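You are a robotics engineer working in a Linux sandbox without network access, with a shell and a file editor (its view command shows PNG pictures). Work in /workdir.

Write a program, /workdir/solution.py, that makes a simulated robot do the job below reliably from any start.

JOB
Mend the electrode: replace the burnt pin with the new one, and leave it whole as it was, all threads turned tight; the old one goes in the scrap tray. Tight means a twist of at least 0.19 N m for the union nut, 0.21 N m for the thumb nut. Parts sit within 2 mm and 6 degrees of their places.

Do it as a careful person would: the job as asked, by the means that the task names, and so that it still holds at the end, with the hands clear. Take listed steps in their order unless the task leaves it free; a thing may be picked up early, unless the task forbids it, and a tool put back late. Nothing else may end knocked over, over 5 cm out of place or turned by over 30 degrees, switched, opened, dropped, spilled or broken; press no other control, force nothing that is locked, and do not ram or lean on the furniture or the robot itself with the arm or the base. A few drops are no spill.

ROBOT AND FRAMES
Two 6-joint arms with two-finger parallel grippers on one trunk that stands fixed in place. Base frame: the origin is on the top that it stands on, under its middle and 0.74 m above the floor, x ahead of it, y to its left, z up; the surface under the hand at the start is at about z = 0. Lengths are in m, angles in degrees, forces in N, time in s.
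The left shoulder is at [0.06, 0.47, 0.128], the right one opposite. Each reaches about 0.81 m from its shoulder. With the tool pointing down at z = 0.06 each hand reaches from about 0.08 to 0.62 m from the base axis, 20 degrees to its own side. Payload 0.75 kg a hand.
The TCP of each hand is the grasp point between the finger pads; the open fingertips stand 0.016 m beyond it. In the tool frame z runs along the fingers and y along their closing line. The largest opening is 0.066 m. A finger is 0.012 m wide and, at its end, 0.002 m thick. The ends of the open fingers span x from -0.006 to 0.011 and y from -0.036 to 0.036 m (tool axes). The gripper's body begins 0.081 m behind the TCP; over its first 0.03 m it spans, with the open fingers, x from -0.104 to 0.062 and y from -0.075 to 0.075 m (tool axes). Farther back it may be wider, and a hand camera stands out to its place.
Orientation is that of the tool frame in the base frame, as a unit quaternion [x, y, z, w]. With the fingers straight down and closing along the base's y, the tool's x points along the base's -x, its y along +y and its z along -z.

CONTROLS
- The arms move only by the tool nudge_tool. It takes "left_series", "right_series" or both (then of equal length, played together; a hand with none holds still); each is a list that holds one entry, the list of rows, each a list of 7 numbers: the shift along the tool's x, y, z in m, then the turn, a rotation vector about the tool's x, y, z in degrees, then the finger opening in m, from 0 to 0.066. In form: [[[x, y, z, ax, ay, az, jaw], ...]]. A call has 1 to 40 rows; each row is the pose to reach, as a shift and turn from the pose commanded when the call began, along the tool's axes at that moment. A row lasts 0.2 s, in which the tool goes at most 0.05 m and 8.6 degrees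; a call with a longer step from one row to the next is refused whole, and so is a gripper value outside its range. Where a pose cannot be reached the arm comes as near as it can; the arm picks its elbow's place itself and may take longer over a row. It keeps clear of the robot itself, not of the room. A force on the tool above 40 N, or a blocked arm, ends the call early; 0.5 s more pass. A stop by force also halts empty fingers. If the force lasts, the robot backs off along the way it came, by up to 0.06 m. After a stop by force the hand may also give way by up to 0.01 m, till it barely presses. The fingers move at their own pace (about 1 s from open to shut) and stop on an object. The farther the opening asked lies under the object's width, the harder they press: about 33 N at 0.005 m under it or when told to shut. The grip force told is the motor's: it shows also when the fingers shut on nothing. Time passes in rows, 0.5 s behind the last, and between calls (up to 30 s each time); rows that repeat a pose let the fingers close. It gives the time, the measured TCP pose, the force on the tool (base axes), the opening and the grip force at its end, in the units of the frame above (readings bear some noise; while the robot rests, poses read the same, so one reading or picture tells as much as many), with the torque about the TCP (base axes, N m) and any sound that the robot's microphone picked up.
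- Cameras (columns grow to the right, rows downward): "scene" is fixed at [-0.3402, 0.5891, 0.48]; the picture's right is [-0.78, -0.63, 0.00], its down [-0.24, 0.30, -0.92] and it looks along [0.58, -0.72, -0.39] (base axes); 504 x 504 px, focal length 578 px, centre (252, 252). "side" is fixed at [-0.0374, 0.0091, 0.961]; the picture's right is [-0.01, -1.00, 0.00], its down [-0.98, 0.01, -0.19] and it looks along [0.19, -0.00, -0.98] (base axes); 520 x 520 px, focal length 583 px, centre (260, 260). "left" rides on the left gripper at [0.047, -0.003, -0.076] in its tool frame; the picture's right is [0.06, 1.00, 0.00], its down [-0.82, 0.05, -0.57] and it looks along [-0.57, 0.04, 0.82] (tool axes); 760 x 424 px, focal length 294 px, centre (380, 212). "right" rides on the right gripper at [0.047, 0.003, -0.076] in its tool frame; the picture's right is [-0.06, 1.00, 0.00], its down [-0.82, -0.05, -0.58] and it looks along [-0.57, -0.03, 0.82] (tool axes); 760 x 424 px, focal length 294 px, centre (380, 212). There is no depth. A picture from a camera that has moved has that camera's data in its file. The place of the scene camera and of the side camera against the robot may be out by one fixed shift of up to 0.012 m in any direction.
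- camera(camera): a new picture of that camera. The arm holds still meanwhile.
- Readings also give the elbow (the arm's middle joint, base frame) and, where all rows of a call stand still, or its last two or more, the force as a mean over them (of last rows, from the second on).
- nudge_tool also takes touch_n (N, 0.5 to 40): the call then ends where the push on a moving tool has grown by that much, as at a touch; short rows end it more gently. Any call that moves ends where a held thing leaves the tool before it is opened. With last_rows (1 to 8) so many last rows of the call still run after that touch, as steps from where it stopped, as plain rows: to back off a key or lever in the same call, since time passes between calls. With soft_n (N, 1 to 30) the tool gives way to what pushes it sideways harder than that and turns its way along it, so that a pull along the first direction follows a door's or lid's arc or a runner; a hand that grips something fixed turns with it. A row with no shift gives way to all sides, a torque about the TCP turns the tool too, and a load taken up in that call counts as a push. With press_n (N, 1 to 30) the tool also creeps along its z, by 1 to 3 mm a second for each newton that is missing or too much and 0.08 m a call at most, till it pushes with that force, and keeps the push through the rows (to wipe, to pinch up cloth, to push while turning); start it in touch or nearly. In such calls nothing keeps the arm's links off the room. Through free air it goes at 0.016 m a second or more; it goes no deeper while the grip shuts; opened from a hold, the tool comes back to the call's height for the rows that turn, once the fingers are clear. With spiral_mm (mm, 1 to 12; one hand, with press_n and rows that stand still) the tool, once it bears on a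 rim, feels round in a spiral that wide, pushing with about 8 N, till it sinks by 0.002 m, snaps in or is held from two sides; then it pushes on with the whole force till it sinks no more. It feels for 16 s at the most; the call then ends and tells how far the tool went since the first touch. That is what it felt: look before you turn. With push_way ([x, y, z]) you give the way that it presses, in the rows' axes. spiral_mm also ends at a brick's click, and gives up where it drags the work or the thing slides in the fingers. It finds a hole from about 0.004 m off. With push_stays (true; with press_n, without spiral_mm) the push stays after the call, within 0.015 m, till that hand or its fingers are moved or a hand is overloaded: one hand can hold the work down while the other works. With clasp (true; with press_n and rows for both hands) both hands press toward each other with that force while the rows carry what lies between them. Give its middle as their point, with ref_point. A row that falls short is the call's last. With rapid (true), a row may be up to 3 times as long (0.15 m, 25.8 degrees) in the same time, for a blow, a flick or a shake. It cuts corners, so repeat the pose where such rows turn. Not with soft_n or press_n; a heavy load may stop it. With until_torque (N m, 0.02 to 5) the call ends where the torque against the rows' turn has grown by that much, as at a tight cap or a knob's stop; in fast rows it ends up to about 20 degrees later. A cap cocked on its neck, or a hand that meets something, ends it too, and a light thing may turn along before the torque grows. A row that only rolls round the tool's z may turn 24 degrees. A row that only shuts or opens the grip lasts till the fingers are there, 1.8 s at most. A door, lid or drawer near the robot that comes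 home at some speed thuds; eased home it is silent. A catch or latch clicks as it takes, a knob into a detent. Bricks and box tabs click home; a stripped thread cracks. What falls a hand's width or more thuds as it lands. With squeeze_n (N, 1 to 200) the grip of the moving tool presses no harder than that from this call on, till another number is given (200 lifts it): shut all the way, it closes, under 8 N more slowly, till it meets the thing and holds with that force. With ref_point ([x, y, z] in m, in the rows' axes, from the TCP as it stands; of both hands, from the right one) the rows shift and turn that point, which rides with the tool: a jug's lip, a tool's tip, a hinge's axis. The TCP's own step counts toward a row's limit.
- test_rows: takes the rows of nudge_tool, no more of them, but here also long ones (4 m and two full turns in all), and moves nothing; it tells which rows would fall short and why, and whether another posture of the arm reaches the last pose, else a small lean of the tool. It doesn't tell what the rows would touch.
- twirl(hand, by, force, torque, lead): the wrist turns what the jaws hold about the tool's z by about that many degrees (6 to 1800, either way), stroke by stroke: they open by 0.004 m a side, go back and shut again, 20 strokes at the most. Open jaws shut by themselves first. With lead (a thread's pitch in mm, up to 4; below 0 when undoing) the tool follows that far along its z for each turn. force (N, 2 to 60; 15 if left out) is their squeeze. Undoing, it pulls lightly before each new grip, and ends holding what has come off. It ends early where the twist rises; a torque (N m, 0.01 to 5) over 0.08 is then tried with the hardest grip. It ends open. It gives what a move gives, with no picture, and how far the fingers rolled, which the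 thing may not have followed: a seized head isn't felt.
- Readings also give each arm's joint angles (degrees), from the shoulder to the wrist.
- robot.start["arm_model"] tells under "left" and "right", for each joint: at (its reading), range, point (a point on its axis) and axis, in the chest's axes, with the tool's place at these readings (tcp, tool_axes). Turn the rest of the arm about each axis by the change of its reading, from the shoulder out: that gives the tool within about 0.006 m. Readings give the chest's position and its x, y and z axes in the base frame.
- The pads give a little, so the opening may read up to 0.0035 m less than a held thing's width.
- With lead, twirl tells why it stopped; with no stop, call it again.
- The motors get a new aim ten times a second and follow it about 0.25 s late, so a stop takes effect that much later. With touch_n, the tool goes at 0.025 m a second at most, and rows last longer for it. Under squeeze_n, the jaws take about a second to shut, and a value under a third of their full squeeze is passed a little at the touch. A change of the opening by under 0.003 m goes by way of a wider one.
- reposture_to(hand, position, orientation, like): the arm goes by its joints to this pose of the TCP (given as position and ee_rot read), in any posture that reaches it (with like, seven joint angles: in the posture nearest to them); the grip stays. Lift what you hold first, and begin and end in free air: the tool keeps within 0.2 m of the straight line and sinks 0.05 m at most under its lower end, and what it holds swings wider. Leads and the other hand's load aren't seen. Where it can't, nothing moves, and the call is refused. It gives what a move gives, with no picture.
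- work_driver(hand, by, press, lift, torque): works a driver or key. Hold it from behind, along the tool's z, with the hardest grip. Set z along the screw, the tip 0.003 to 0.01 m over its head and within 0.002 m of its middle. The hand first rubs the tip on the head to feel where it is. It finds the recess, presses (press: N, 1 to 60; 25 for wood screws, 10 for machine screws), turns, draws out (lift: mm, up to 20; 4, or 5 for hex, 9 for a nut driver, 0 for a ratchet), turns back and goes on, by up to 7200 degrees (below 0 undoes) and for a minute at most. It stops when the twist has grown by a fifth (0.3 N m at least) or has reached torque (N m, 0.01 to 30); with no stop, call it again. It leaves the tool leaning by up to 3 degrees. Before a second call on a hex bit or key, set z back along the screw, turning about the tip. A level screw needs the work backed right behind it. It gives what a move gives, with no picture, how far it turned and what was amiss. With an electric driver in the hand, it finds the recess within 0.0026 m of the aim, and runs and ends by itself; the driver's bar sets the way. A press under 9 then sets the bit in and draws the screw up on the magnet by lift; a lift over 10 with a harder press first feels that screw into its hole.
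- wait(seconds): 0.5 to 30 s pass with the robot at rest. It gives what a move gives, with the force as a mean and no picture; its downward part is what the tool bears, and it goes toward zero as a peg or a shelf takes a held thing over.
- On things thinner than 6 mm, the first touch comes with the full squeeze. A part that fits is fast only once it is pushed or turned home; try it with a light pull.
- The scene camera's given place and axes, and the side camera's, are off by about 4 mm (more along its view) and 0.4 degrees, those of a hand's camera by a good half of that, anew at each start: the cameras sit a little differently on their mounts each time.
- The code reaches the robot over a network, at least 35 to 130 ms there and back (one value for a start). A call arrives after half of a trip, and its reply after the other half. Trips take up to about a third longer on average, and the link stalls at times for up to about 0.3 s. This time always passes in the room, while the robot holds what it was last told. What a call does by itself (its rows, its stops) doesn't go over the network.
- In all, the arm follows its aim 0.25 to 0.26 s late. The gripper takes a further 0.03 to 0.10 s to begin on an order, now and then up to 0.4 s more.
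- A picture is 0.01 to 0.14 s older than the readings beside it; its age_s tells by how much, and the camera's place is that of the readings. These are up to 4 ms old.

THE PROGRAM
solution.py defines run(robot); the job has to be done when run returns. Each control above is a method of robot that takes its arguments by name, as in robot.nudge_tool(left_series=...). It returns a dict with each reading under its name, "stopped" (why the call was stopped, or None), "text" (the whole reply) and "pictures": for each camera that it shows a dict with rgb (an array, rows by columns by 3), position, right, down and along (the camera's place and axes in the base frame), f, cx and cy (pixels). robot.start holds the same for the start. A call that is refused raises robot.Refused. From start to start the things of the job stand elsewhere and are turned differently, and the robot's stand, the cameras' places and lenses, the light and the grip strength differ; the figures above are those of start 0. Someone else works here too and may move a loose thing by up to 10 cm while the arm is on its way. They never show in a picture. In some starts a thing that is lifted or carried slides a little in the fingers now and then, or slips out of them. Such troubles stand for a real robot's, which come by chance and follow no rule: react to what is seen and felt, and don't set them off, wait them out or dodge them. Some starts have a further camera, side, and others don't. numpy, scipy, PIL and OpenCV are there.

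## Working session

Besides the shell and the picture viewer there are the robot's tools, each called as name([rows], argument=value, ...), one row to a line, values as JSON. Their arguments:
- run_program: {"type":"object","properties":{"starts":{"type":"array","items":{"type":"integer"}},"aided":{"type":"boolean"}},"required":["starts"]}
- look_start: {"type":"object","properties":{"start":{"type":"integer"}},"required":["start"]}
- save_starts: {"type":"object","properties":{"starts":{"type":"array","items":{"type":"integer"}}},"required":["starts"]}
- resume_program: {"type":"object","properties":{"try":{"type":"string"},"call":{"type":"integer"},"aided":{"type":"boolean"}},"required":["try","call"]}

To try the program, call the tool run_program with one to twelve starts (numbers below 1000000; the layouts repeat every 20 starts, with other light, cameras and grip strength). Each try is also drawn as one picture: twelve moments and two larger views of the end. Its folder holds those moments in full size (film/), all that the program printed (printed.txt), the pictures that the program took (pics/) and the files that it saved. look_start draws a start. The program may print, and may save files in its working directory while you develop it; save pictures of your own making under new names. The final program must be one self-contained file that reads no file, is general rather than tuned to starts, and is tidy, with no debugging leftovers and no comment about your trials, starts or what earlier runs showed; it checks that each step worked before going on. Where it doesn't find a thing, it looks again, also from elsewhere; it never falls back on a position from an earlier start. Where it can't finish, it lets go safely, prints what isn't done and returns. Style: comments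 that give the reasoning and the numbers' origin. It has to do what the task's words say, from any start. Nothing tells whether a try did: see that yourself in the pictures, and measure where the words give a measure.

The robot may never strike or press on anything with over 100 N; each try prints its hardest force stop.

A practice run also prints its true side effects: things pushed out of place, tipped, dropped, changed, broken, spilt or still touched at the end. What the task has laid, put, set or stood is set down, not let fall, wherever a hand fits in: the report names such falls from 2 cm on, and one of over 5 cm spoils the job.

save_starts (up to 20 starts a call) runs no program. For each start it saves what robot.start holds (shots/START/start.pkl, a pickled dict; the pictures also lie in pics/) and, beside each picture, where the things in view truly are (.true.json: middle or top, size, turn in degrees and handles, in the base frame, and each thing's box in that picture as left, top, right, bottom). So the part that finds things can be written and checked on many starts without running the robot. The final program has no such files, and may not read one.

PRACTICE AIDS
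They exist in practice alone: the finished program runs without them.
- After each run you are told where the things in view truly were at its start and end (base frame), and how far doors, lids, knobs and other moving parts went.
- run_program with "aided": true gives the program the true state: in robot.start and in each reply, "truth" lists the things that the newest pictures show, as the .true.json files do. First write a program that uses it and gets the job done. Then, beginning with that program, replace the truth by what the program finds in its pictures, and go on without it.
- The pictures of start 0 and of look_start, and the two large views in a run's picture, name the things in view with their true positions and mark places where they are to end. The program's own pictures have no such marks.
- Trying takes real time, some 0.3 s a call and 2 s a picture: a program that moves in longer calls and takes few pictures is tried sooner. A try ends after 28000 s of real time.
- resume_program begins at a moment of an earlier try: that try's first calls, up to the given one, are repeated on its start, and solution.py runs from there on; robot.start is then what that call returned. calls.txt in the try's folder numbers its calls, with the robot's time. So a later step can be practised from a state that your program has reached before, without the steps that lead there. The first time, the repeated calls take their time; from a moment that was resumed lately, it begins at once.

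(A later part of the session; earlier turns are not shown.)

```bash
cd /workdir; cat dev/p5_scene.py
```

```text
# ---------------------------------------------------------------- where things are, and ways between them

MARGIN = 0.012       # room kept in free moves, which stray by up to 6 mm
CRUISE = 0.075       # m over the bench for longer ways: above any loose thing, wherever it has been moved to
OVER_SEAT = (0.015, 1)   # so near a part's axis, at any height, it may have slid back onto the jig
CEILING = 0.32       # m: about as high as the hands reach with the fingers down
UPRIGHT = 12 * DEG   # a part that tilts less than this stands on its foot, or falls onto it
LEANING = (22, 68, 115, 155)   # tilts in degrees between those of rest, for a part that leans on something
FOUND = 0.58         # share of a shape's edges that a right pose explains at the least


class Scene:
    """Keeps track of all things, looks for them, and moves the hands among them."""

    def __init__(self, robot):
        self.arms = [Arm(robot, name) for name in ('left', 'right')]
        self.jig, self.trunk = Thing('jig', JIG), Thing('trunk', TRUNK, T=np.eye(4))
        self.feet = [Thing('arm', ARM_FOOT, T=pose([*arm.shoulder[:2], 0])) for arm in self.arms]
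        self.tray, self.holder = Thing('scrap tray', TRAY, RED, period=180), Thing('holder', HOLDER, period=90)
        self.thumb_nuts = [Part('thumb nut', THUMB_NUT, BRASS, (0, 51, 90, 180), (x, 82), free=97, width=27.4,
                                grip=18.5, belly=12, thread=(1.25, 6.4), tight=0.21) for x in STUDS]
        self.guard = Part('spatter guard', GUARD, BROWN, (0,), (0, 72), free=106, width=49.8, grip=17, belly=5,
                          period=180)
        self.union_nut = Part('union nut', UNION_NUT, BRASS, (0, 90, 180), (0, 52), free=106, width=41.4, grip=19,
                              belly=9, parted=29, thread=(1.5, 3.05), tight=0.19)
        self.face = Part('electrode face', FACE, COPPER, (0, 97, 180), (0, 60), free=106, width=23.8, grip=24.5,
                         belly=14, parted=20)
        self.sleeve = Part('sleeve', SLEEVE, None, (0, 90), (0, 50), free=106, width=16, grip=28.5, belly=12,
                           parted=14)
        self.pins = [Part(name, PIN, None, (0, 94), (0, 40), free=60, width=10, grip=50, belly=30)
                     for name in ('burnt pin', 'new pin')]
        self.old_pin, self.new_pin = self.pins
        self.assembly = [*self.thumb_nuts, self.guard, self.union_nut, self.face, self.sleeve, self.old_pin]
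        self.core = [self.union_nut, self.face, self.sleeve, *self.pins]   # each lies round the next
        self.electrode = Thing('electrode', JIG + [solid.moved(part.seat[:3, 3]) for part in self.assembly[:5]
                                                   for solid in part.shape], BROWN, period=180)
        self.things = [self.jig, self.trunk, *self.feet, self.tray, self.holder, self.new_pin, *self.assembly]
        self.bench, self.busy = None, None

    def known(self, *but):
        return [thing for thing in self.things if thing.T is not None and thing not in but]

    def arm_near(self, point):
        return min(self.arms, key=lambda arm: np.linalg.norm(arm.shoulder - point))

    # ---- moving among the things

    def obstacles(self, *but):
        clouds = [apply(thing.T, thing.cloud) for thing in self.known(*but)]
        return np.vstack(clouds + ([self.bench.cloud] if self.bench else []))

    def cleared(self, arm, tool, points):
        """The tool pose, raised till the hand and what it holds have room."""
        points = points[np.linalg.norm(points[:, :2] - tool[:2, 3], axis=1) < 0.23]
        while tool[2, 3] < CEILING:
            gap = hand_gaps(tool, arm.jaw, points).min()
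            if arm.holding:
                gap = min(gap, arm.holding.gap(tool @ arm.in_hand, points))
            if gap > MARGIN:
                break
            tool = raised(tool, max(MARGIN - gap, 0.004))
        return tool

    def travel(self, arm, goal):
        """Goes to the goal, or as far above it as leaves room. The way is straight for the joints, so the
        wrist turns the way that it can, and it is lifted over whatever stands near it."""
        if self.busy not in (None, arm):
            self.rest(self.busy)
        self.busy = arm
        points = self.obstacles(arm.holding)
        goal = self.cleared(arm, goal, points)
        end = arm.posture(goal)
        if end is None:
            raise Trouble(f'the {arm.name} arm does not reach {goal[:3, 3].round(3)}')
        x = untwist(inv(arm.tool) @ goal)
        rows = int(max(np.linalg.norm(x[:3]) / 0.022, np.linalg.norm(x[3:]) / (6 * DEG),
                       abs(end[5] - arm.q[5]) / (9 * DEG))) + 1
        way = [arm.model(q, arm.errors)[0] for q in np.linspace(arm.q, end, 2 * rows + 1)]
        need = np.array([self.cleared(arm, tool, points)[2, 3] for tool in way])
        # Each needed height holds 15 mm to both sides, since the arm cuts corners, and falls off beyond.
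        along = np.r_[0, np.cumsum([np.linalg.norm((a - b)[:2, 3]) + 0.1 * np.linalg.norm((a - b)[:3, 1])
                                    for a, b in zip(way, way[1:])])]
        lifted = need > [tool[2, 3] + 1e-6 for tool in way]
        heights = (np.where(lifted, need, 0) - 1.5 * np.maximum(np.abs(along - along[:, None]) - 0.015, 0)).max(1)
        if along[-1] > 0.03:
            heights = np.maximum(heights, CRUISE + (arm.holding.grip if arm.holding else TIP))
        way = [raised(tool, max(z - tool[2, 3], 0)) for tool, z in zip(way, heights)][::2]
        way = [tool for tool in way if np.abs(tool - arm.tool).max() > 1e-4 and np.abs(tool - goal).max() > 1e-4]
        if not arm.move(*way, goal, step=0.03):
            raise Trouble(f'the {arm.name} arm was stopped on its way: {arm.reply["stopped"]}')

    def rest(self, arm):
        """Back over its own side, where it is out of the other arm's way and above all things."""
        self.busy = arm
        self.travel(arm, fingers_down([0.17, arm.side * 0.31, 0.25], 0))
        self.busy = None

    def look_down(self, arm, point, yaw=0.0):
        """A picture taken with the open, empty hand at the point, or raised and turned from there as
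        little as gives it room; None if that is out of reach."""
        arm.jaw = WIDE_OPEN
        points = self.obstacles()
        goals = [self.cleared(arm, fingers_down(point, yaw + more * DEG), points) for more in (0, 40, -40, 80, -80)]
        for goal in sorted(goals, key=lambda goal: goal[2, 3] + 0.04 * abs(wrap(yaw_of(goal) - yaw))):
            if goal[2, 3] < min(point[2] + 0.12, CEILING) and arm.posture(goal) is not None:
                self.travel(arm, goal)
                return self.look(arm)
        return None

    # ---- seeing

    def look(self, arm):
        """Takes a picture. Where the jig is near, it also tells anew where the hand truly is."""
        view = arm.look()
        if arm.holding:
            arm.holding.T = arm.tool @ arm.in_hand
        if np.linalg.norm((arm.tool - self.jig.T)[:2, 3]) < 0.075:
            self.sight(view, self.jig, self.known(self.jig))
        return view

    def sight(self, view, landmark, others):
        arm, back = view.arm, inv(view.arm.camera(view))
        expected, J = arm.expect(view.q, self.jig.T, arm.errors)
        carry = adjoint(inv(arm.lens @ expected))
        fit = view.match(expected, J @ arm.doubt @ J.T + carry @ spread(0.5, 0.2) @ carry.T, landmark.shape,
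                         [(other.shape, back @ other.T) for other in others])
        if fit.share > FOUND - 0.08:
            arm.learn(view.q, self.jig.T, fit)
        return fit.share > FOUND - 0.08

    def in_front(self, view, thing, T):
        """The other things that may hide this one at pose T, with their poses in the camera's frame."""
        back = inv(view.arm.camera(view))
        here = apply(back @ T, thing.middle)
        others = []
        for other in self.known(thing):
            there = apply(back, other.place)
            nearest = here * np.clip(there @ here / (here @ here), 0, 1)
            if np.linalg.norm(there - nearest) < thing.size + other.size:
                others.append((other.shape, back @ other.T))
        return others

    def fit(self, view, thing, T, doubt, slide=True):
        """Fits the thing near the pose T. The fit's pose is in the bench's frame."""
        camera = view.arm.camera(view)
        fit = view.match(inv(camera) @ T, doubt, thing.shape, self.in_front(view, thing, T), slide)
        if thing in self.pins:
            fit.clutter = view.clutter(apply(fit.T, thing.cloud))
        fit.T = camera @ fit.T
        return fit

    def floors(self, point):
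        """The heights on which a loose thing may lie near this point."""
        levels = [0.0]
        for thing, level in ((self.jig, PLATE_TOP), (self.tray, TRAY_FLOOR), (self.holder, HOLDER_FLOOR),
                             (self.holder, self.holder.high[2]), (self.guard, self.guard.high[2])):
            if thing.T is not None:
                outside = (np.abs(apply(inv(thing.T), point) - thing.middle) - (thing.high - thing.middle))[:2].max()
                if outside < 0.01:
                    levels.append(thing.T[2, 3] + level)
        return levels

    def possible(self, thing, T):
        """The tray and the holder stand on the bench. A part is not where its twin is, does not reach into
        the bench or another thing by more than a picture can err, and leans only where there is something to lean on."""
        place, points = apply(T, thing.middle), apply(T, thing.cloud)
        if not isinstance(thing, Part):
            return len(self.floors(place)) == 1
        if points[:, 2].min() < -0.003:
            return False
        near = [other for other in self.known(thing) if np.linalg.norm(other.place - place) < thing.size + other.size]
        for other in near:
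            inside = np.any([solid.contains(apply(inv(other.T), points), -0.002) for solid in other.shape], axis=0)
            if inside.mean() > 0.05 or other.shape is thing.shape and np.linalg.norm(other.place - place) < 0.01:
                return False
        rests = np.abs(np.array(thing.rests) * DEG - tilt_of(T)).min() < UPRIGHT
        return rests or cKDTree(points).query(self.obstacles(thing), distance_upper_bound=0.01)[0].min() < 0.01

    def guesses(self, view, thing, uv, reach):
        """For each tilt that the thing may have, its best pose on the line of sight through uv."""
        camera = view.arm.camera(view)
        eye, ray = camera[:3, 3], camera[:3, :3] @ view.ray(uv)
        floors, tilts = {0.0}, thing.rests
        if isinstance(thing, Part):
            tilts += LEANING
            floors = {floor for z in (0.01, 0.09) for floor in self.floors(eye + ray * (z - eye[2]) / ray[2])}
        for tilt in tilts:
            tried = []
            for floor in floors:
                for rot in thing.turns(tilt):
                    height = apply(thing.resting(eye, floor, rot), thing.middle)[2]
                    T = thing.resting(eye + ray * (height - eye[2]) / ray[2], floor, rot)
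                    slid = view.slide(inv(camera) @ T, thing.shape, reach)
                    place = apply(camera @ slid.T, thing.middle)
                    place = eye + (place - eye) * (height - eye[2]) / (place[2] - eye[2])
                    if not floor or floor in self.floors(place):
                        tried.append((slid.share * slid.count ** 0.25, thing.resting(place, floor, rot)))
            # Before an arm has learnt its errors, the bench seems higher or lower and aslant to it.
            doubts = ([2, 2, 0.5], [1.5, 1.5, 10]) if view.arm.calibrated else (8, [6, 6, 10])
            fits = [self.fit(view, thing, T, spread(*doubts, T), False)
                    for _, T in sorted(tried, key=lambda pair: -pair[0])[:3]]
            fits = [fit for fit in fits if self.possible(thing, fit.T)]
            if fits:
                yield max(fits, key=lambda fit: fit.score)

    def spot(self, view, thing):
        """The best fits of the thing in this picture. It is looked for where the picture has its tint or,
        if it has none, edges that no known thing explains."""
        camera = view.arm.camera(view)
        eye, size = camera[:3, 3], min(thing.size, 0.05)
        # A patch is as wide as the thing. On a slim one it may lie toward either end.
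        size, radius = np.array([size, min(size, np.median(thing.high - thing.low))]) * view.f / eye[2]
        mask = view.tinted(thing.tint) if thing.tint else (view.slope > 0.03) & ~self.bench.foreign_pixels(view)
        for other in self.known(thing):
            seen = inv(camera) @ other.T
            if not thing.tint and other in (self.jig, self.tray, self.holder, self.guard):
                mask &= ~view.near_edges(seen, other.shape, 4)
            for solid, cloud in zip(other.shape, other.clouds):
                # Flat pieces, which it may lie on, are left out only where they have its tint.
                if other.tint == thing.tint if thing.tint else not solid.core.any():
                    mask &= ~view.outline(apply(seen, cloud), 3)
        patches = []
        for uv in view.patches(mask, radius, 0.08):
            ray = camera[:3, :3] @ view.ray(uv)
            point = eye + ray * (thing.middle[2] - eye[2]) / ray[2]
            # Beyond 50 degrees from straight down, things are too far off to be made out.
            if ray[2] < -0.64 and (not self.bench or self.bench.surrounds(point, thing.size + 0.02)):
                patches.append(uv)
        fits = [fit for uv in patches[:6] for fit in self.guesses(view, thing, uv, size - 0.4 * radius + 4)]
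        return sorted((fit for fit in fits if fit.share > FOUND - 0.08), key=lambda fit: -fit.score)[:4]

    def best_spot(self, views, thing):
        """The view that shows the thing best, and its fit there; None if none shows it."""
        found = [(view, fit) for view in views for fit in self.spot(view, thing) if fit.share > FOUND]
        return max(found, key=lambda pair: pair[1].score, default=None)

    def measure(self, view, thing):
        """Puts the thing's pose right if it shows within some millimetres of where it should be."""
        fit = self.fit(view, thing, thing.T, spread([3, 3, 1], [0.7, 0.7, 4], thing.T))
        # A part on its seat has no more than 2 mm of play.
        found = fit.share > FOUND and (not self.at_seat(thing) or self.at_seat(thing, fit.T))
        if found:
            thing.T = fit.T
        return found

    def at_seat(self, thing, T=None, within=(0.0025, 0.003)):
        """Whether the thing is a part that lies so near its seat, across the axis and along it. One picture
        tells the height to about 1.5 mm, and a part that has not gone home stands 5 mm high or more."""
        if not isinstance(thing, Part):
            return False
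        off = ((thing.T if T is None else T) - self.jig.T @ thing.seat)[:3, 3]
        return np.hypot(*off[:2]) < within[0] and abs(off[2]) < within[1]

    def seated(self, view, part):
        """Whether the picture shows the part on its seat."""
        seat = self.jig.T @ part.seat
        fit = self.fit(view, part, seat, spread([0.7, 0.7, 3], [3, 3, 1], seat), False)
        return fit.share > FOUND - 0.08 and self.at_seat(part, fit.T) and tilt_of(fit.T) < 5 * DEG

    def on_axis(self, view, part):
        """The part's best fit at any height over its seat, where it ends if it sticks or slides back."""
        seat = self.jig.T @ part.seat
        doubt = spread([0.7, 0.7, 3], [3, 3, 1], seat)
        return max((self.fit(view, part, raised(seat, height), doubt, False)
                    for height in np.arange(0, part.free - seat[2, 3], 0.006)), key=lambda fit: fit.score)

    def inspect(self, thing, place):
        """Looks at the place from close above and from two sides, which tells top from bottom, and sets
        the thing's pose if both pictures bear one out."""
        arm, views = self.arm_near(place), []
        for yaw in (0, -80, 80, -160):
            if len(views) < 2:
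                view = self.look_down(arm, place + (0.035 + thing.size) * UP, yaw * arm.side * DEG)
                views += [view] if view else []
        found = []
        for first, second in zip(views, views[::-1]):
            seen = apply(inv(arm.camera(first)), place)
            fits = list(self.guesses(first, thing, first.project(seen), first.f * 0.012 / seen[2]))
            if self.at_seat(thing, pose(place), OVER_SEAT):
                fits.append(self.on_axis(first, thing))
            for fit in fits:
                fit = self.fit(first, thing, fit.T, spread(2, 8), False)   # it may lean on something
                other = self.fit(second, thing, fit.T, spread(1, 2), False)
                # A score of 20 takes some 130 edge points, more than chance lines up.
                if fit.share + other.share > 2 * FOUND and fit.score + other.score > 20 and self.possible(thing, fit.T):
                    found.append((fit.score + other.score, fit.T @ twist(untwist(inv(fit.T) @ other.T) / 2)))
        if found:
            thing.T = max(found, key=lambda pair: pair[0])[1]
        return bool(found)

    def likely_places(self, thing, was):
        """Where a lost thing may be: back on the jig, standing right under where it was, or wherever it
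        seems to show in pictures taken ever farther from there. The hand stays on this side of the leaflet
        and of the bench's edge."""
        if self.at_seat(thing, was, OVER_SEAT):
            yield apply(self.jig.T @ thing.seat, thing.middle)
        elif thing in self.pins:   # standing, a pin is little more than a dot from high above
            yield np.r_[was[:2, 3], thing.middle[2] + np.mean(self.floors(was[:3, 3]))]
        for step in (0, -0.09, 0.09, -0.18, 0.18, -0.27, 0.27):
            for way, turned in (([1, 0], False), ([0, 1], True)):
                point = np.r_[apply(was, thing.middle)[:2] + step * np.array(way), 0.12 + 1.5 * thing.size]
                if not step or self.bench.open_between(self.jig.place, point):
                    arm = self.arm_near(point)
                    view = self.look_down(arm, point, -turned * arm.side * np.pi / 2)
                    for fit in self.spot(view, thing) if view else ():
                        yield apply(fit.T, thing.middle)

    # ---- the first look round

    def scan(self, arm, x):
        """Pictures from high up over the arm's own half of the bench, looking across it. The clear strip of
        a picture is 0.17 m deep there, so steps of 0.1 m leave no gaps."""
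        views = []
        for y in (0.34, 0.24, 0.14):
            self.travel(arm, fingers_down([x, arm.side * y, 0.27], -arm.side * np.pi / 2))
            views.append(arm.look())
        return views

    def survey(self):
        """Finds the electrode, the tray, the new pin and the bare bench; looks on where one is missing."""
        for arm in self.arms:   # the leaflet, 0.27 m tall, may stand right before the hands
            arm.move(fingers_down([*arm.tool[:2, 3], 0.31], 0), fingers_down([0.17, arm.side * 0.31, 0.28], 0), step=0.035)
        views = []
        for x in (0.14, 0.26, 0.02):
            views += [view for arm in self.arms for view in self.scan(arm, x)]
            if self.make_out(views):
                return
        missing = [thing.name for thing in (self.jig, self.tray, self.holder) if thing.T is None]
        raise Trouble('not found: ' + ', '.join(missing))

    def make_out(self, views):
        if self.jig.T is None and not self.find_electrode(views):
            return False
        for thing in (self.tray, self.holder):
            self.bench = Bench(views, self.jig, self.known())
            found = self.best_spot(views, thing) if thing.T is None else None
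            if found:
                thing.T = upright([*found[1].T[:2, 3], 0], yaw_of(found[1].T))
        if self.holder.T is None or self.tray.T is None:
            return False
        self.new_pin.T = raised(self.holder.T, HOLDER_FLOOR)
        self.bench = Bench(views, self.jig, self.known())
        return True

    def find_electrode(self, views):
        """The first sighting fixes the jig's place for good; all that follows is measured against it."""
        found = [self.best_spot([view for view in views if view.arm is arm], self.electrode) for arm in self.arms]
        if None in found:
            return False
        self.jig.T = upright([*found[0][1].T[:2, 3], 0], yaw_of(found[0][1].T))
        for view, fit in found:
            flipped = abs(wrap(yaw_of(fit.T) - yaw_of(self.jig.T))) > np.pi / 2
            seen = inv(view.arm.camera(view)) @ fit.T @ upright([0, 0, 0], flipped * np.pi)
            view.arm.learn(view.q, self.jig.T, view.match(seen, spread(5, 3), self.electrode.shape, (), False))
        for view in views:
            if view not in dict(found):
                self.sight(view, self.electrode, ())
        stand = twist(np.mean([arm.errors[8:14] for arm in self.arms], axis=0))
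        for thing in (self.trunk, *self.feet):
            thing.T = stand @ thing.T
        for part in self.assembly:
            part.T = self.jig.T @ part.seat
        return True

    def calibrate(self, arm):
        """Learns the arm's errors where it will work: over the electrode, from three sides."""
        seen = 0
        for height, yaw in ((0.18, -60), (0.16, 60), (0.14, 0), (0.16, -30), (0.14, 30)):
            self.travel(arm, fingers_down(self.jig.T[:3, 3] + height * UP, yaw * arm.side * DEG))
            seen += self.sight(arm.look(), self.electrode, ())
            if seen == 3:
                arm.practised = True
                return
        raise Trouble(f'the {arm.name} camera does not make out the electrode from near by')
```

```bash
cd /workdir; sed -n 1,260p dev/p6_job.py
```

```text
# ---------------------------------------------------------------- the job

SLOW = 0.006          # m a row, for a part that slides on a stud, on the pin or in the bore
ON_AXIS = (0.004, 1)  # so near its own axis, at any height, a part is guided by the jig


class Job(Scene):

    # ---- choosing grips and places

    def roomiest(self, arm, jaw, choices, points, room=0.005):
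        """Of (tool pose, drawback) pairs, the one that best weighs the room for the hand, on its way straight
        down too, against the drawback (in m of room). None if none is within reach and leaves the
        gripper's body that `room`."""
        points = points[np.linalg.norm(points[:, :2] - choices[0][0][:2, 3], axis=1) < 0.25]
        rated = []
        for tool, drawback in choices:
            fingers, body = np.min([hand_gaps(raised(tool, height), jaw, points)
                                    for height in np.arange(0, 0.08, 0.015)], axis=0)
            if fingers > 0.001 and body > room:
                rated.append((2 * min(fingers, 0.006) + min(body, 0.02) - drawback, tool))
        rated.sort(key=lambda pair: -pair[0])
        return next((tool for _, tool in rated
                     if all(arm.posture(raised(tool, height)) is not None for height in (0, 0.1))), None)

    def hold_for(self, arm, part, T, in_hand, room=0.005):
        """The tool pose for the part at T, turned about the vertical in any way that makes no difference to it."""
        choices = []
        for spin in np.arange(0, 360, part.period or 30) * DEG:
            yaw = spin if part.period else spin - yaw_of(T @ inv(in_hand))
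            tool = upright(T[:3, 3], yaw) @ pose(rot=T[:3, :3]) @ inv(in_hand)
            # Turned a little toward the far side, the last joint has the most room and the camera a free view.
            drawback = 0.002 * abs(wrap(yaw_of(tool) + arm.side * 10 * DEG))
            choices.append((tool, drawback + (0.05 if part.period and arm.holding and spin else 0)))
        return self.roomiest(arm, part.jaw, choices, self.obstacles(part), room)

    def grip_for(self, arm, part):
        """The grip from above for a part that stands; None if it has fallen over or is hemmed in."""
        if not isinstance(part, Part) or tilt_of(part.T) > UPRIGHT:
            return None
        return self.hold_for(arm, part, upright(part.T[:3, 3], yaw_of(part.T)), part.upright_hold)

    def free_places(self, arm, part):
        """Poses for the part on bare bench on the arm's side, the nearest first. Each leaves 25 mm for the
        fingers all round, and 40 mm to the bench's border. A fallen part may roll, and needs room for a
        leaning hand, so places with 80 mm round them come first."""
        points = self.obstacles(part)
        taken = cKDTree(points[points[:, 2] < 0.15, :2])
        cells = self.bench.cells[::2, ::2].reshape(-1, 3)
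        cells = cells[((cells - self.jig.place)[:, 1] * arm.side > 0) & (self.bench.room_at(cells) > 0.05)]
        room = taken.query(cells[:, :2])[0]
        cost = np.linalg.norm(cells - part.place * [1, 1, 0], axis=1)
        if tilt_of(part.T) > UPRIGHT:
            cost += 5 * np.maximum(0.08 - room, 0)
        for cell in cells[room > 0.03][np.argsort(cost[room > 0.03])]:
            for spin in (0, np.pi / 2)[:2 if part.period else 1]:
                T = upright(cell, yaw_of(self.jig.T) + spin)
                outline = apply(T, part.cloud[::3])
                if self.bench.room_at(outline).min() > 0.04 and taken.query(outline[:, :2])[0].min() > 0.025:
                    yield T

    def place_for(self, arm):
        """A pose on the bench for the held part, as nearly upright as the hand has ample room for. From
        there a squat part tips on toward its foot by itself."""
        part = arm.holding
        part.T = arm.tool @ arm.in_hand
        held, level = tilt_of(part.T), turn(np.arctan2(part.T[1, 2], part.T[0, 2]) * UP)
        places = list(itertools.islice(self.free_places(arm, part), 0, 300, 1 if held < UPRIGHT else 20))
        for tilt in np.arange(max(held - 95 * DEG, 0), max(held, UPRIGHT), 4 * DEG):
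            rot = level @ turn([0, tilt - held, 0]) @ level.T @ part.T[:3, :3]
            for place in places:
                T = place if part.period else part.resting(place[:3, 3], 0, rot)
                if self.hold_for(arm, part, T, arm.in_hand, 0.018 if held < UPRIGHT else 0.008) is not None:
                    return T
        raise Trouble(f'there is no room on the bench for the {part.name}')

    # ---- taking up

    def hover(self, arm, thing):
        """A picture from over the thing; from over its grip if it is a part that stands."""
        grip = self.grip_for(arm, thing)
        if grip is not None:
            return self.look_down(arm, grip[:3, 3] + 0.045 * UP, yaw_of(grip))
        return self.look_down(arm, thing.place + (0.035 + thing.size) * UP, -arm.side * np.pi / 2)

    def confirm(self, thing, lean):
        """The arm for the thing, if a picture from over it shows it where it should be. That is the nearer
        arm, reckoned from `lean` to the left of the thing."""
        arm = self.arm_near(thing.place + [0, lean, 0])
        if not arm.practised:
            self.calibrate(arm)
        view = self.hover(arm, thing)
        return arm if view and self.measure(view, thing) else None

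    def locate(self, thing, lean=0.0):
        """Makes sure where the thing is now, and gives the arm for it. While it is being looked for, it
        counts as being nowhere."""
        was, looked = thing.T, []
        arm = None if thing.astray else self.confirm(thing, lean)
        if arm:
            return arm
        thing.T = None
        try:
            for place in self.likely_places(thing, was):
                if all(np.linalg.norm(place - other) > 0.01 for other in looked):
                    looked.append(place)
                    arm = self.inspect(thing, place) and self.confirm(thing, lean)
                    if arm:
                        return arm
                    thing.T = None
            raise Trouble(f'the {thing.name} is nowhere to be seen')
        finally:
            thing.astray = not arm
            thing.T = thing.T if arm else was

    def grasp(self, arm, part, grip):
        """Brings the open fingers straight down round the part."""
        arm.jaw = part.jaw
        shift, angle = arm.miss(grip)
        if np.hypot(*shift[:2]) > 0.008 or angle > 8 * DEG:
            self.travel(arm, raised(grip, 0.04))
        arm.settle(raised(grip, max(arm.tool[2, 3] - grip[2, 3], 0)), 2 * MM)
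        arm.move(grip, step=0.008, touch_n=25)
        if arm.tool[2, 3] > grip[2, 3] + 0.007:
            raise Trouble(f'the fingers do not get down to the {part.name}')
        arm.settle(grip, 0.8 * MM)

    def close_on(self, arm, part):
        arm.set_jaw(0)
        if not -0.0045 < arm.opening - part.width < 0.002:   # the pads give by up to 3.5 mm
            raise Trouble(f'the fingers did not close on the {part.name}')
        arm.holding, arm.in_hand = part, inv(arm.tool) @ part.T
        arm.in_hand[1, 3] -= apply(arm.in_hand, np.array([0, 0, part.belly]))[1]   # the fingers centre it

    def take(self, part, lean=0.0):
        """Finds the part, stands it up or unscrews it as need be, and lifts it clear. Gives the arm."""
        for _ in range(7):
            arm = self.locate(part, lean)
            grip = self.grip_for(arm, part)
            if grip is not None:
                break
            part.astray = True   # whatever comes of it, it has to be looked at afresh
            self.stand_up(arm, part)
        else:
            raise Trouble(f'the {part.name} will not stand')
        part.T = upright(part.T[:3, 3], yaw_of(part.T))
        on_jig = self.at_seat(part, within=ON_AXIS)
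        self.grasp(arm, part, grip)
        if on_jig and part.pitch:
            self.unscrew(arm, part)
        elif on_jig or self.measure(self.look(arm), part):   # a loose part may have been moved meanwhile
            self.close_on(arm, part)
        else:
            raise Trouble(f'the {part.name} is not between the fingers')
        if on_jig:
            self.draw_off(arm)
        else:
            arm.move(raised(arm.tool, 0.02), step=SLOW)
        return arm

    def draw_off(self, arm):
        """Lifts the held part along its axis till it is free. Rubbing on the loose part inside it, it can take
        that one along; so partway up it is moved round in a small circle, which lets that drop back."""
        part = arm.holding
        foot = arm.tool @ arm.in_hand

        def tool_at(height):
            return pose([*(self.jig.T @ part.seat)[:2, 3], height], foot[:3, :3]) @ inv(arm.in_hand)

        inner = next((other for other in self.core[self.core.index(part) + 1:] if self.at_seat(other)), None) \
            if part in self.core else None
        partway = tool_at(part.seat[2, 3] + part.parted)
        for again in range(3):
            if inner and (again or arm.tool[2, 3] < partway[2, 3]):
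                arm.move(partway, step=SLOW, free=not again, touch_n=12 if again else 30)
                arm.move(*(pose([0.0015 * np.cos(a), 0.0015 * np.sin(a), 0]) @ partway
                           for a in np.arange(9) * np.pi / 4), free=False)
                arm.settle(partway, 0.8 * MM)
            arm.move(tool_at(part.free + (0.02 if inner else 0.008)), step=SLOW)   # from there the inner one shows
            if not inner or self.seated(self.look(arm), inner):
                return
        inner.astray = True

    def stand_up(self, arm, part):
        """Grips a fallen part with the hand leaning toward its top, and sets it down on free bench with the
        hand leaning the other way; that turns it by up to 90 degrees. One that stands hemmed in is
        fetched out in the same way."""
        tilt, axis = tilt_of(part.T), part.T[:3, 2]
        headings = [np.arctan2(axis[1], axis[0])] if np.sin(tilt) > np.sin(UPRIGHT) else np.arange(12) * np.pi / 6
        if part.period:
            headings = [yaw_of(part.T), yaw_of(part.T) + np.pi]
        shifts = (0, 0.01, 0.02) if part in self.pins else (0,)   # along a pin's shank, clear of its head
        choices = [(leaning(apply(part.T, (part.belly + shift) * UP), heading, lean, flip) @ pose(-PAD),
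                    0.06 * abs(min(tilt, 45 * DEG) - lean) + 0.2 * abs(shift))
                   for heading in headings for flip in (0, np.pi) for lean in np.arange(-45, 46, 5) * DEG
                   for shift in shifts]
        grip = self.roomiest(arm, part.jaw, choices, self.obstacles(part))
        if grip is None:
            self.drag_out(arm, part)
        else:
            self.grasp(arm, part, grip)
            self.close_on(arm, part)
            arm.move(raised(arm.tool, 0.02), step=SLOW)
            self.put_aside(arm)

    def drag_out(self, arm, part):
        """Draws a part that the fingers can't get round 30 mm toward open bench, with their shut tips on its
        top or in its hole."""
        points, outline = self.obstacles(part), apply(part.T, part.cloud)
        taken = cKDTree(points[(points[:, 2] > outline[:, 2].min() + 0.003) & (points[:, 2] < 0.15), :2])
        way = max((0.03 * turn(a * UP)[0] for a in np.arange(16) * np.pi / 8), key=lambda way: sum(
            np.minimum(taken.query((outline + share * way)[:, :2])[0], 0.03).mean() for share in (0.3, 1)))
        top = np.r_[part.place[:2], outline[np.linalg.norm((outline - part.place)[:, :2], axis=1) < 0.025, 2].max()]
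        tool = self.roomiest(arm, 0, [(leaning(top, heading, lean) @ pose([-PAD[0], 0, -TIP]), 0.02 * abs(lean))
                                      for heading in np.arange(12) * np.pi / 6 for lean in (0, 30 * DEG, -30 * DEG)],
                             points)
        if tool is None:
            raise Trouble(f'the fingers have no room to get at the {part.name}')
        arm.jaw = 0
        self.travel(arm, raised(tool, 0.02))
        arm.settle(raised(tool, 0.01), MM)
        self.lower(arm, raised(tool, -0.004))
        arm.move(raised(arm.tool, -0.002), pose(way) @ raised(arm.tool, -0.002), step=0.003, free=False, touch_n=20)
        self.withdraw(arm)

    # ---- setting down

    def check_hold(self, view):
        """Finds how the part sits in the fingers. It can slide along the pads and swing about the line
        between them; where it doesn't show as it was, all such slides and swings are tried."""
        arm, part = view.arm, view.arm.holding
        about_pads = adjoint(inv(arm.in_hand) @ pose(PAD))
        doubt = about_pads @ spread([1.5, 0.4, 2], [0.7, 3, 0.7]) @ about_pads.T

        def fit_from(swing, x, z):
            in_hand = pose(PAD + [x * MM, 0, z * MM], turn([0, swing * DEG, 0])) @ pose(-PAD) @ arm.in_hand
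            return view.match(inv(arm.lens) @ in_hand, doubt, part.shape, (), False)

        # A slide along a pin or a sleeve changes few of its edges, so that is always tried.
        starts = [(0, 0, z) for z in (-5, 5, 10, 15)]
        fit = fit_from(0, 0, 0)
        if fit.share < FOUND + 0.04:
            starts += [(swing, x, z) for swing in (-24, -12, 0, 12, 24) for x in (-5, 0, 5) for z in (-5, 0, 5, 10)]
        other = max((fit_from(*start) for start in starts), key=lambda fit: fit.score)
        fit = other if other.score > fit.score + 4 else fit
        if fit.share > FOUND - 0.08:
            arm.in_hand = arm.lens @ fit.T

    def lower(self, arm, tool):
        """Goes straight down to the tool pose and 1.5 mm beyond; tells whether the part got there."""
        for _ in range(3):
            before = arm.tool[2, 3]
            arm.move(raised(tool, -0.0015), step=0.005, free=False, touch_n=15)
            if arm.tool[2, 3] < tool[2, 3] + 0.0005 or arm.tool[2, 3] > before - 0.001:
                break
        return arm.tool[2, 3] < tool[2, 3] + 0.003

    def put(self, arm, T, entry, within):
```

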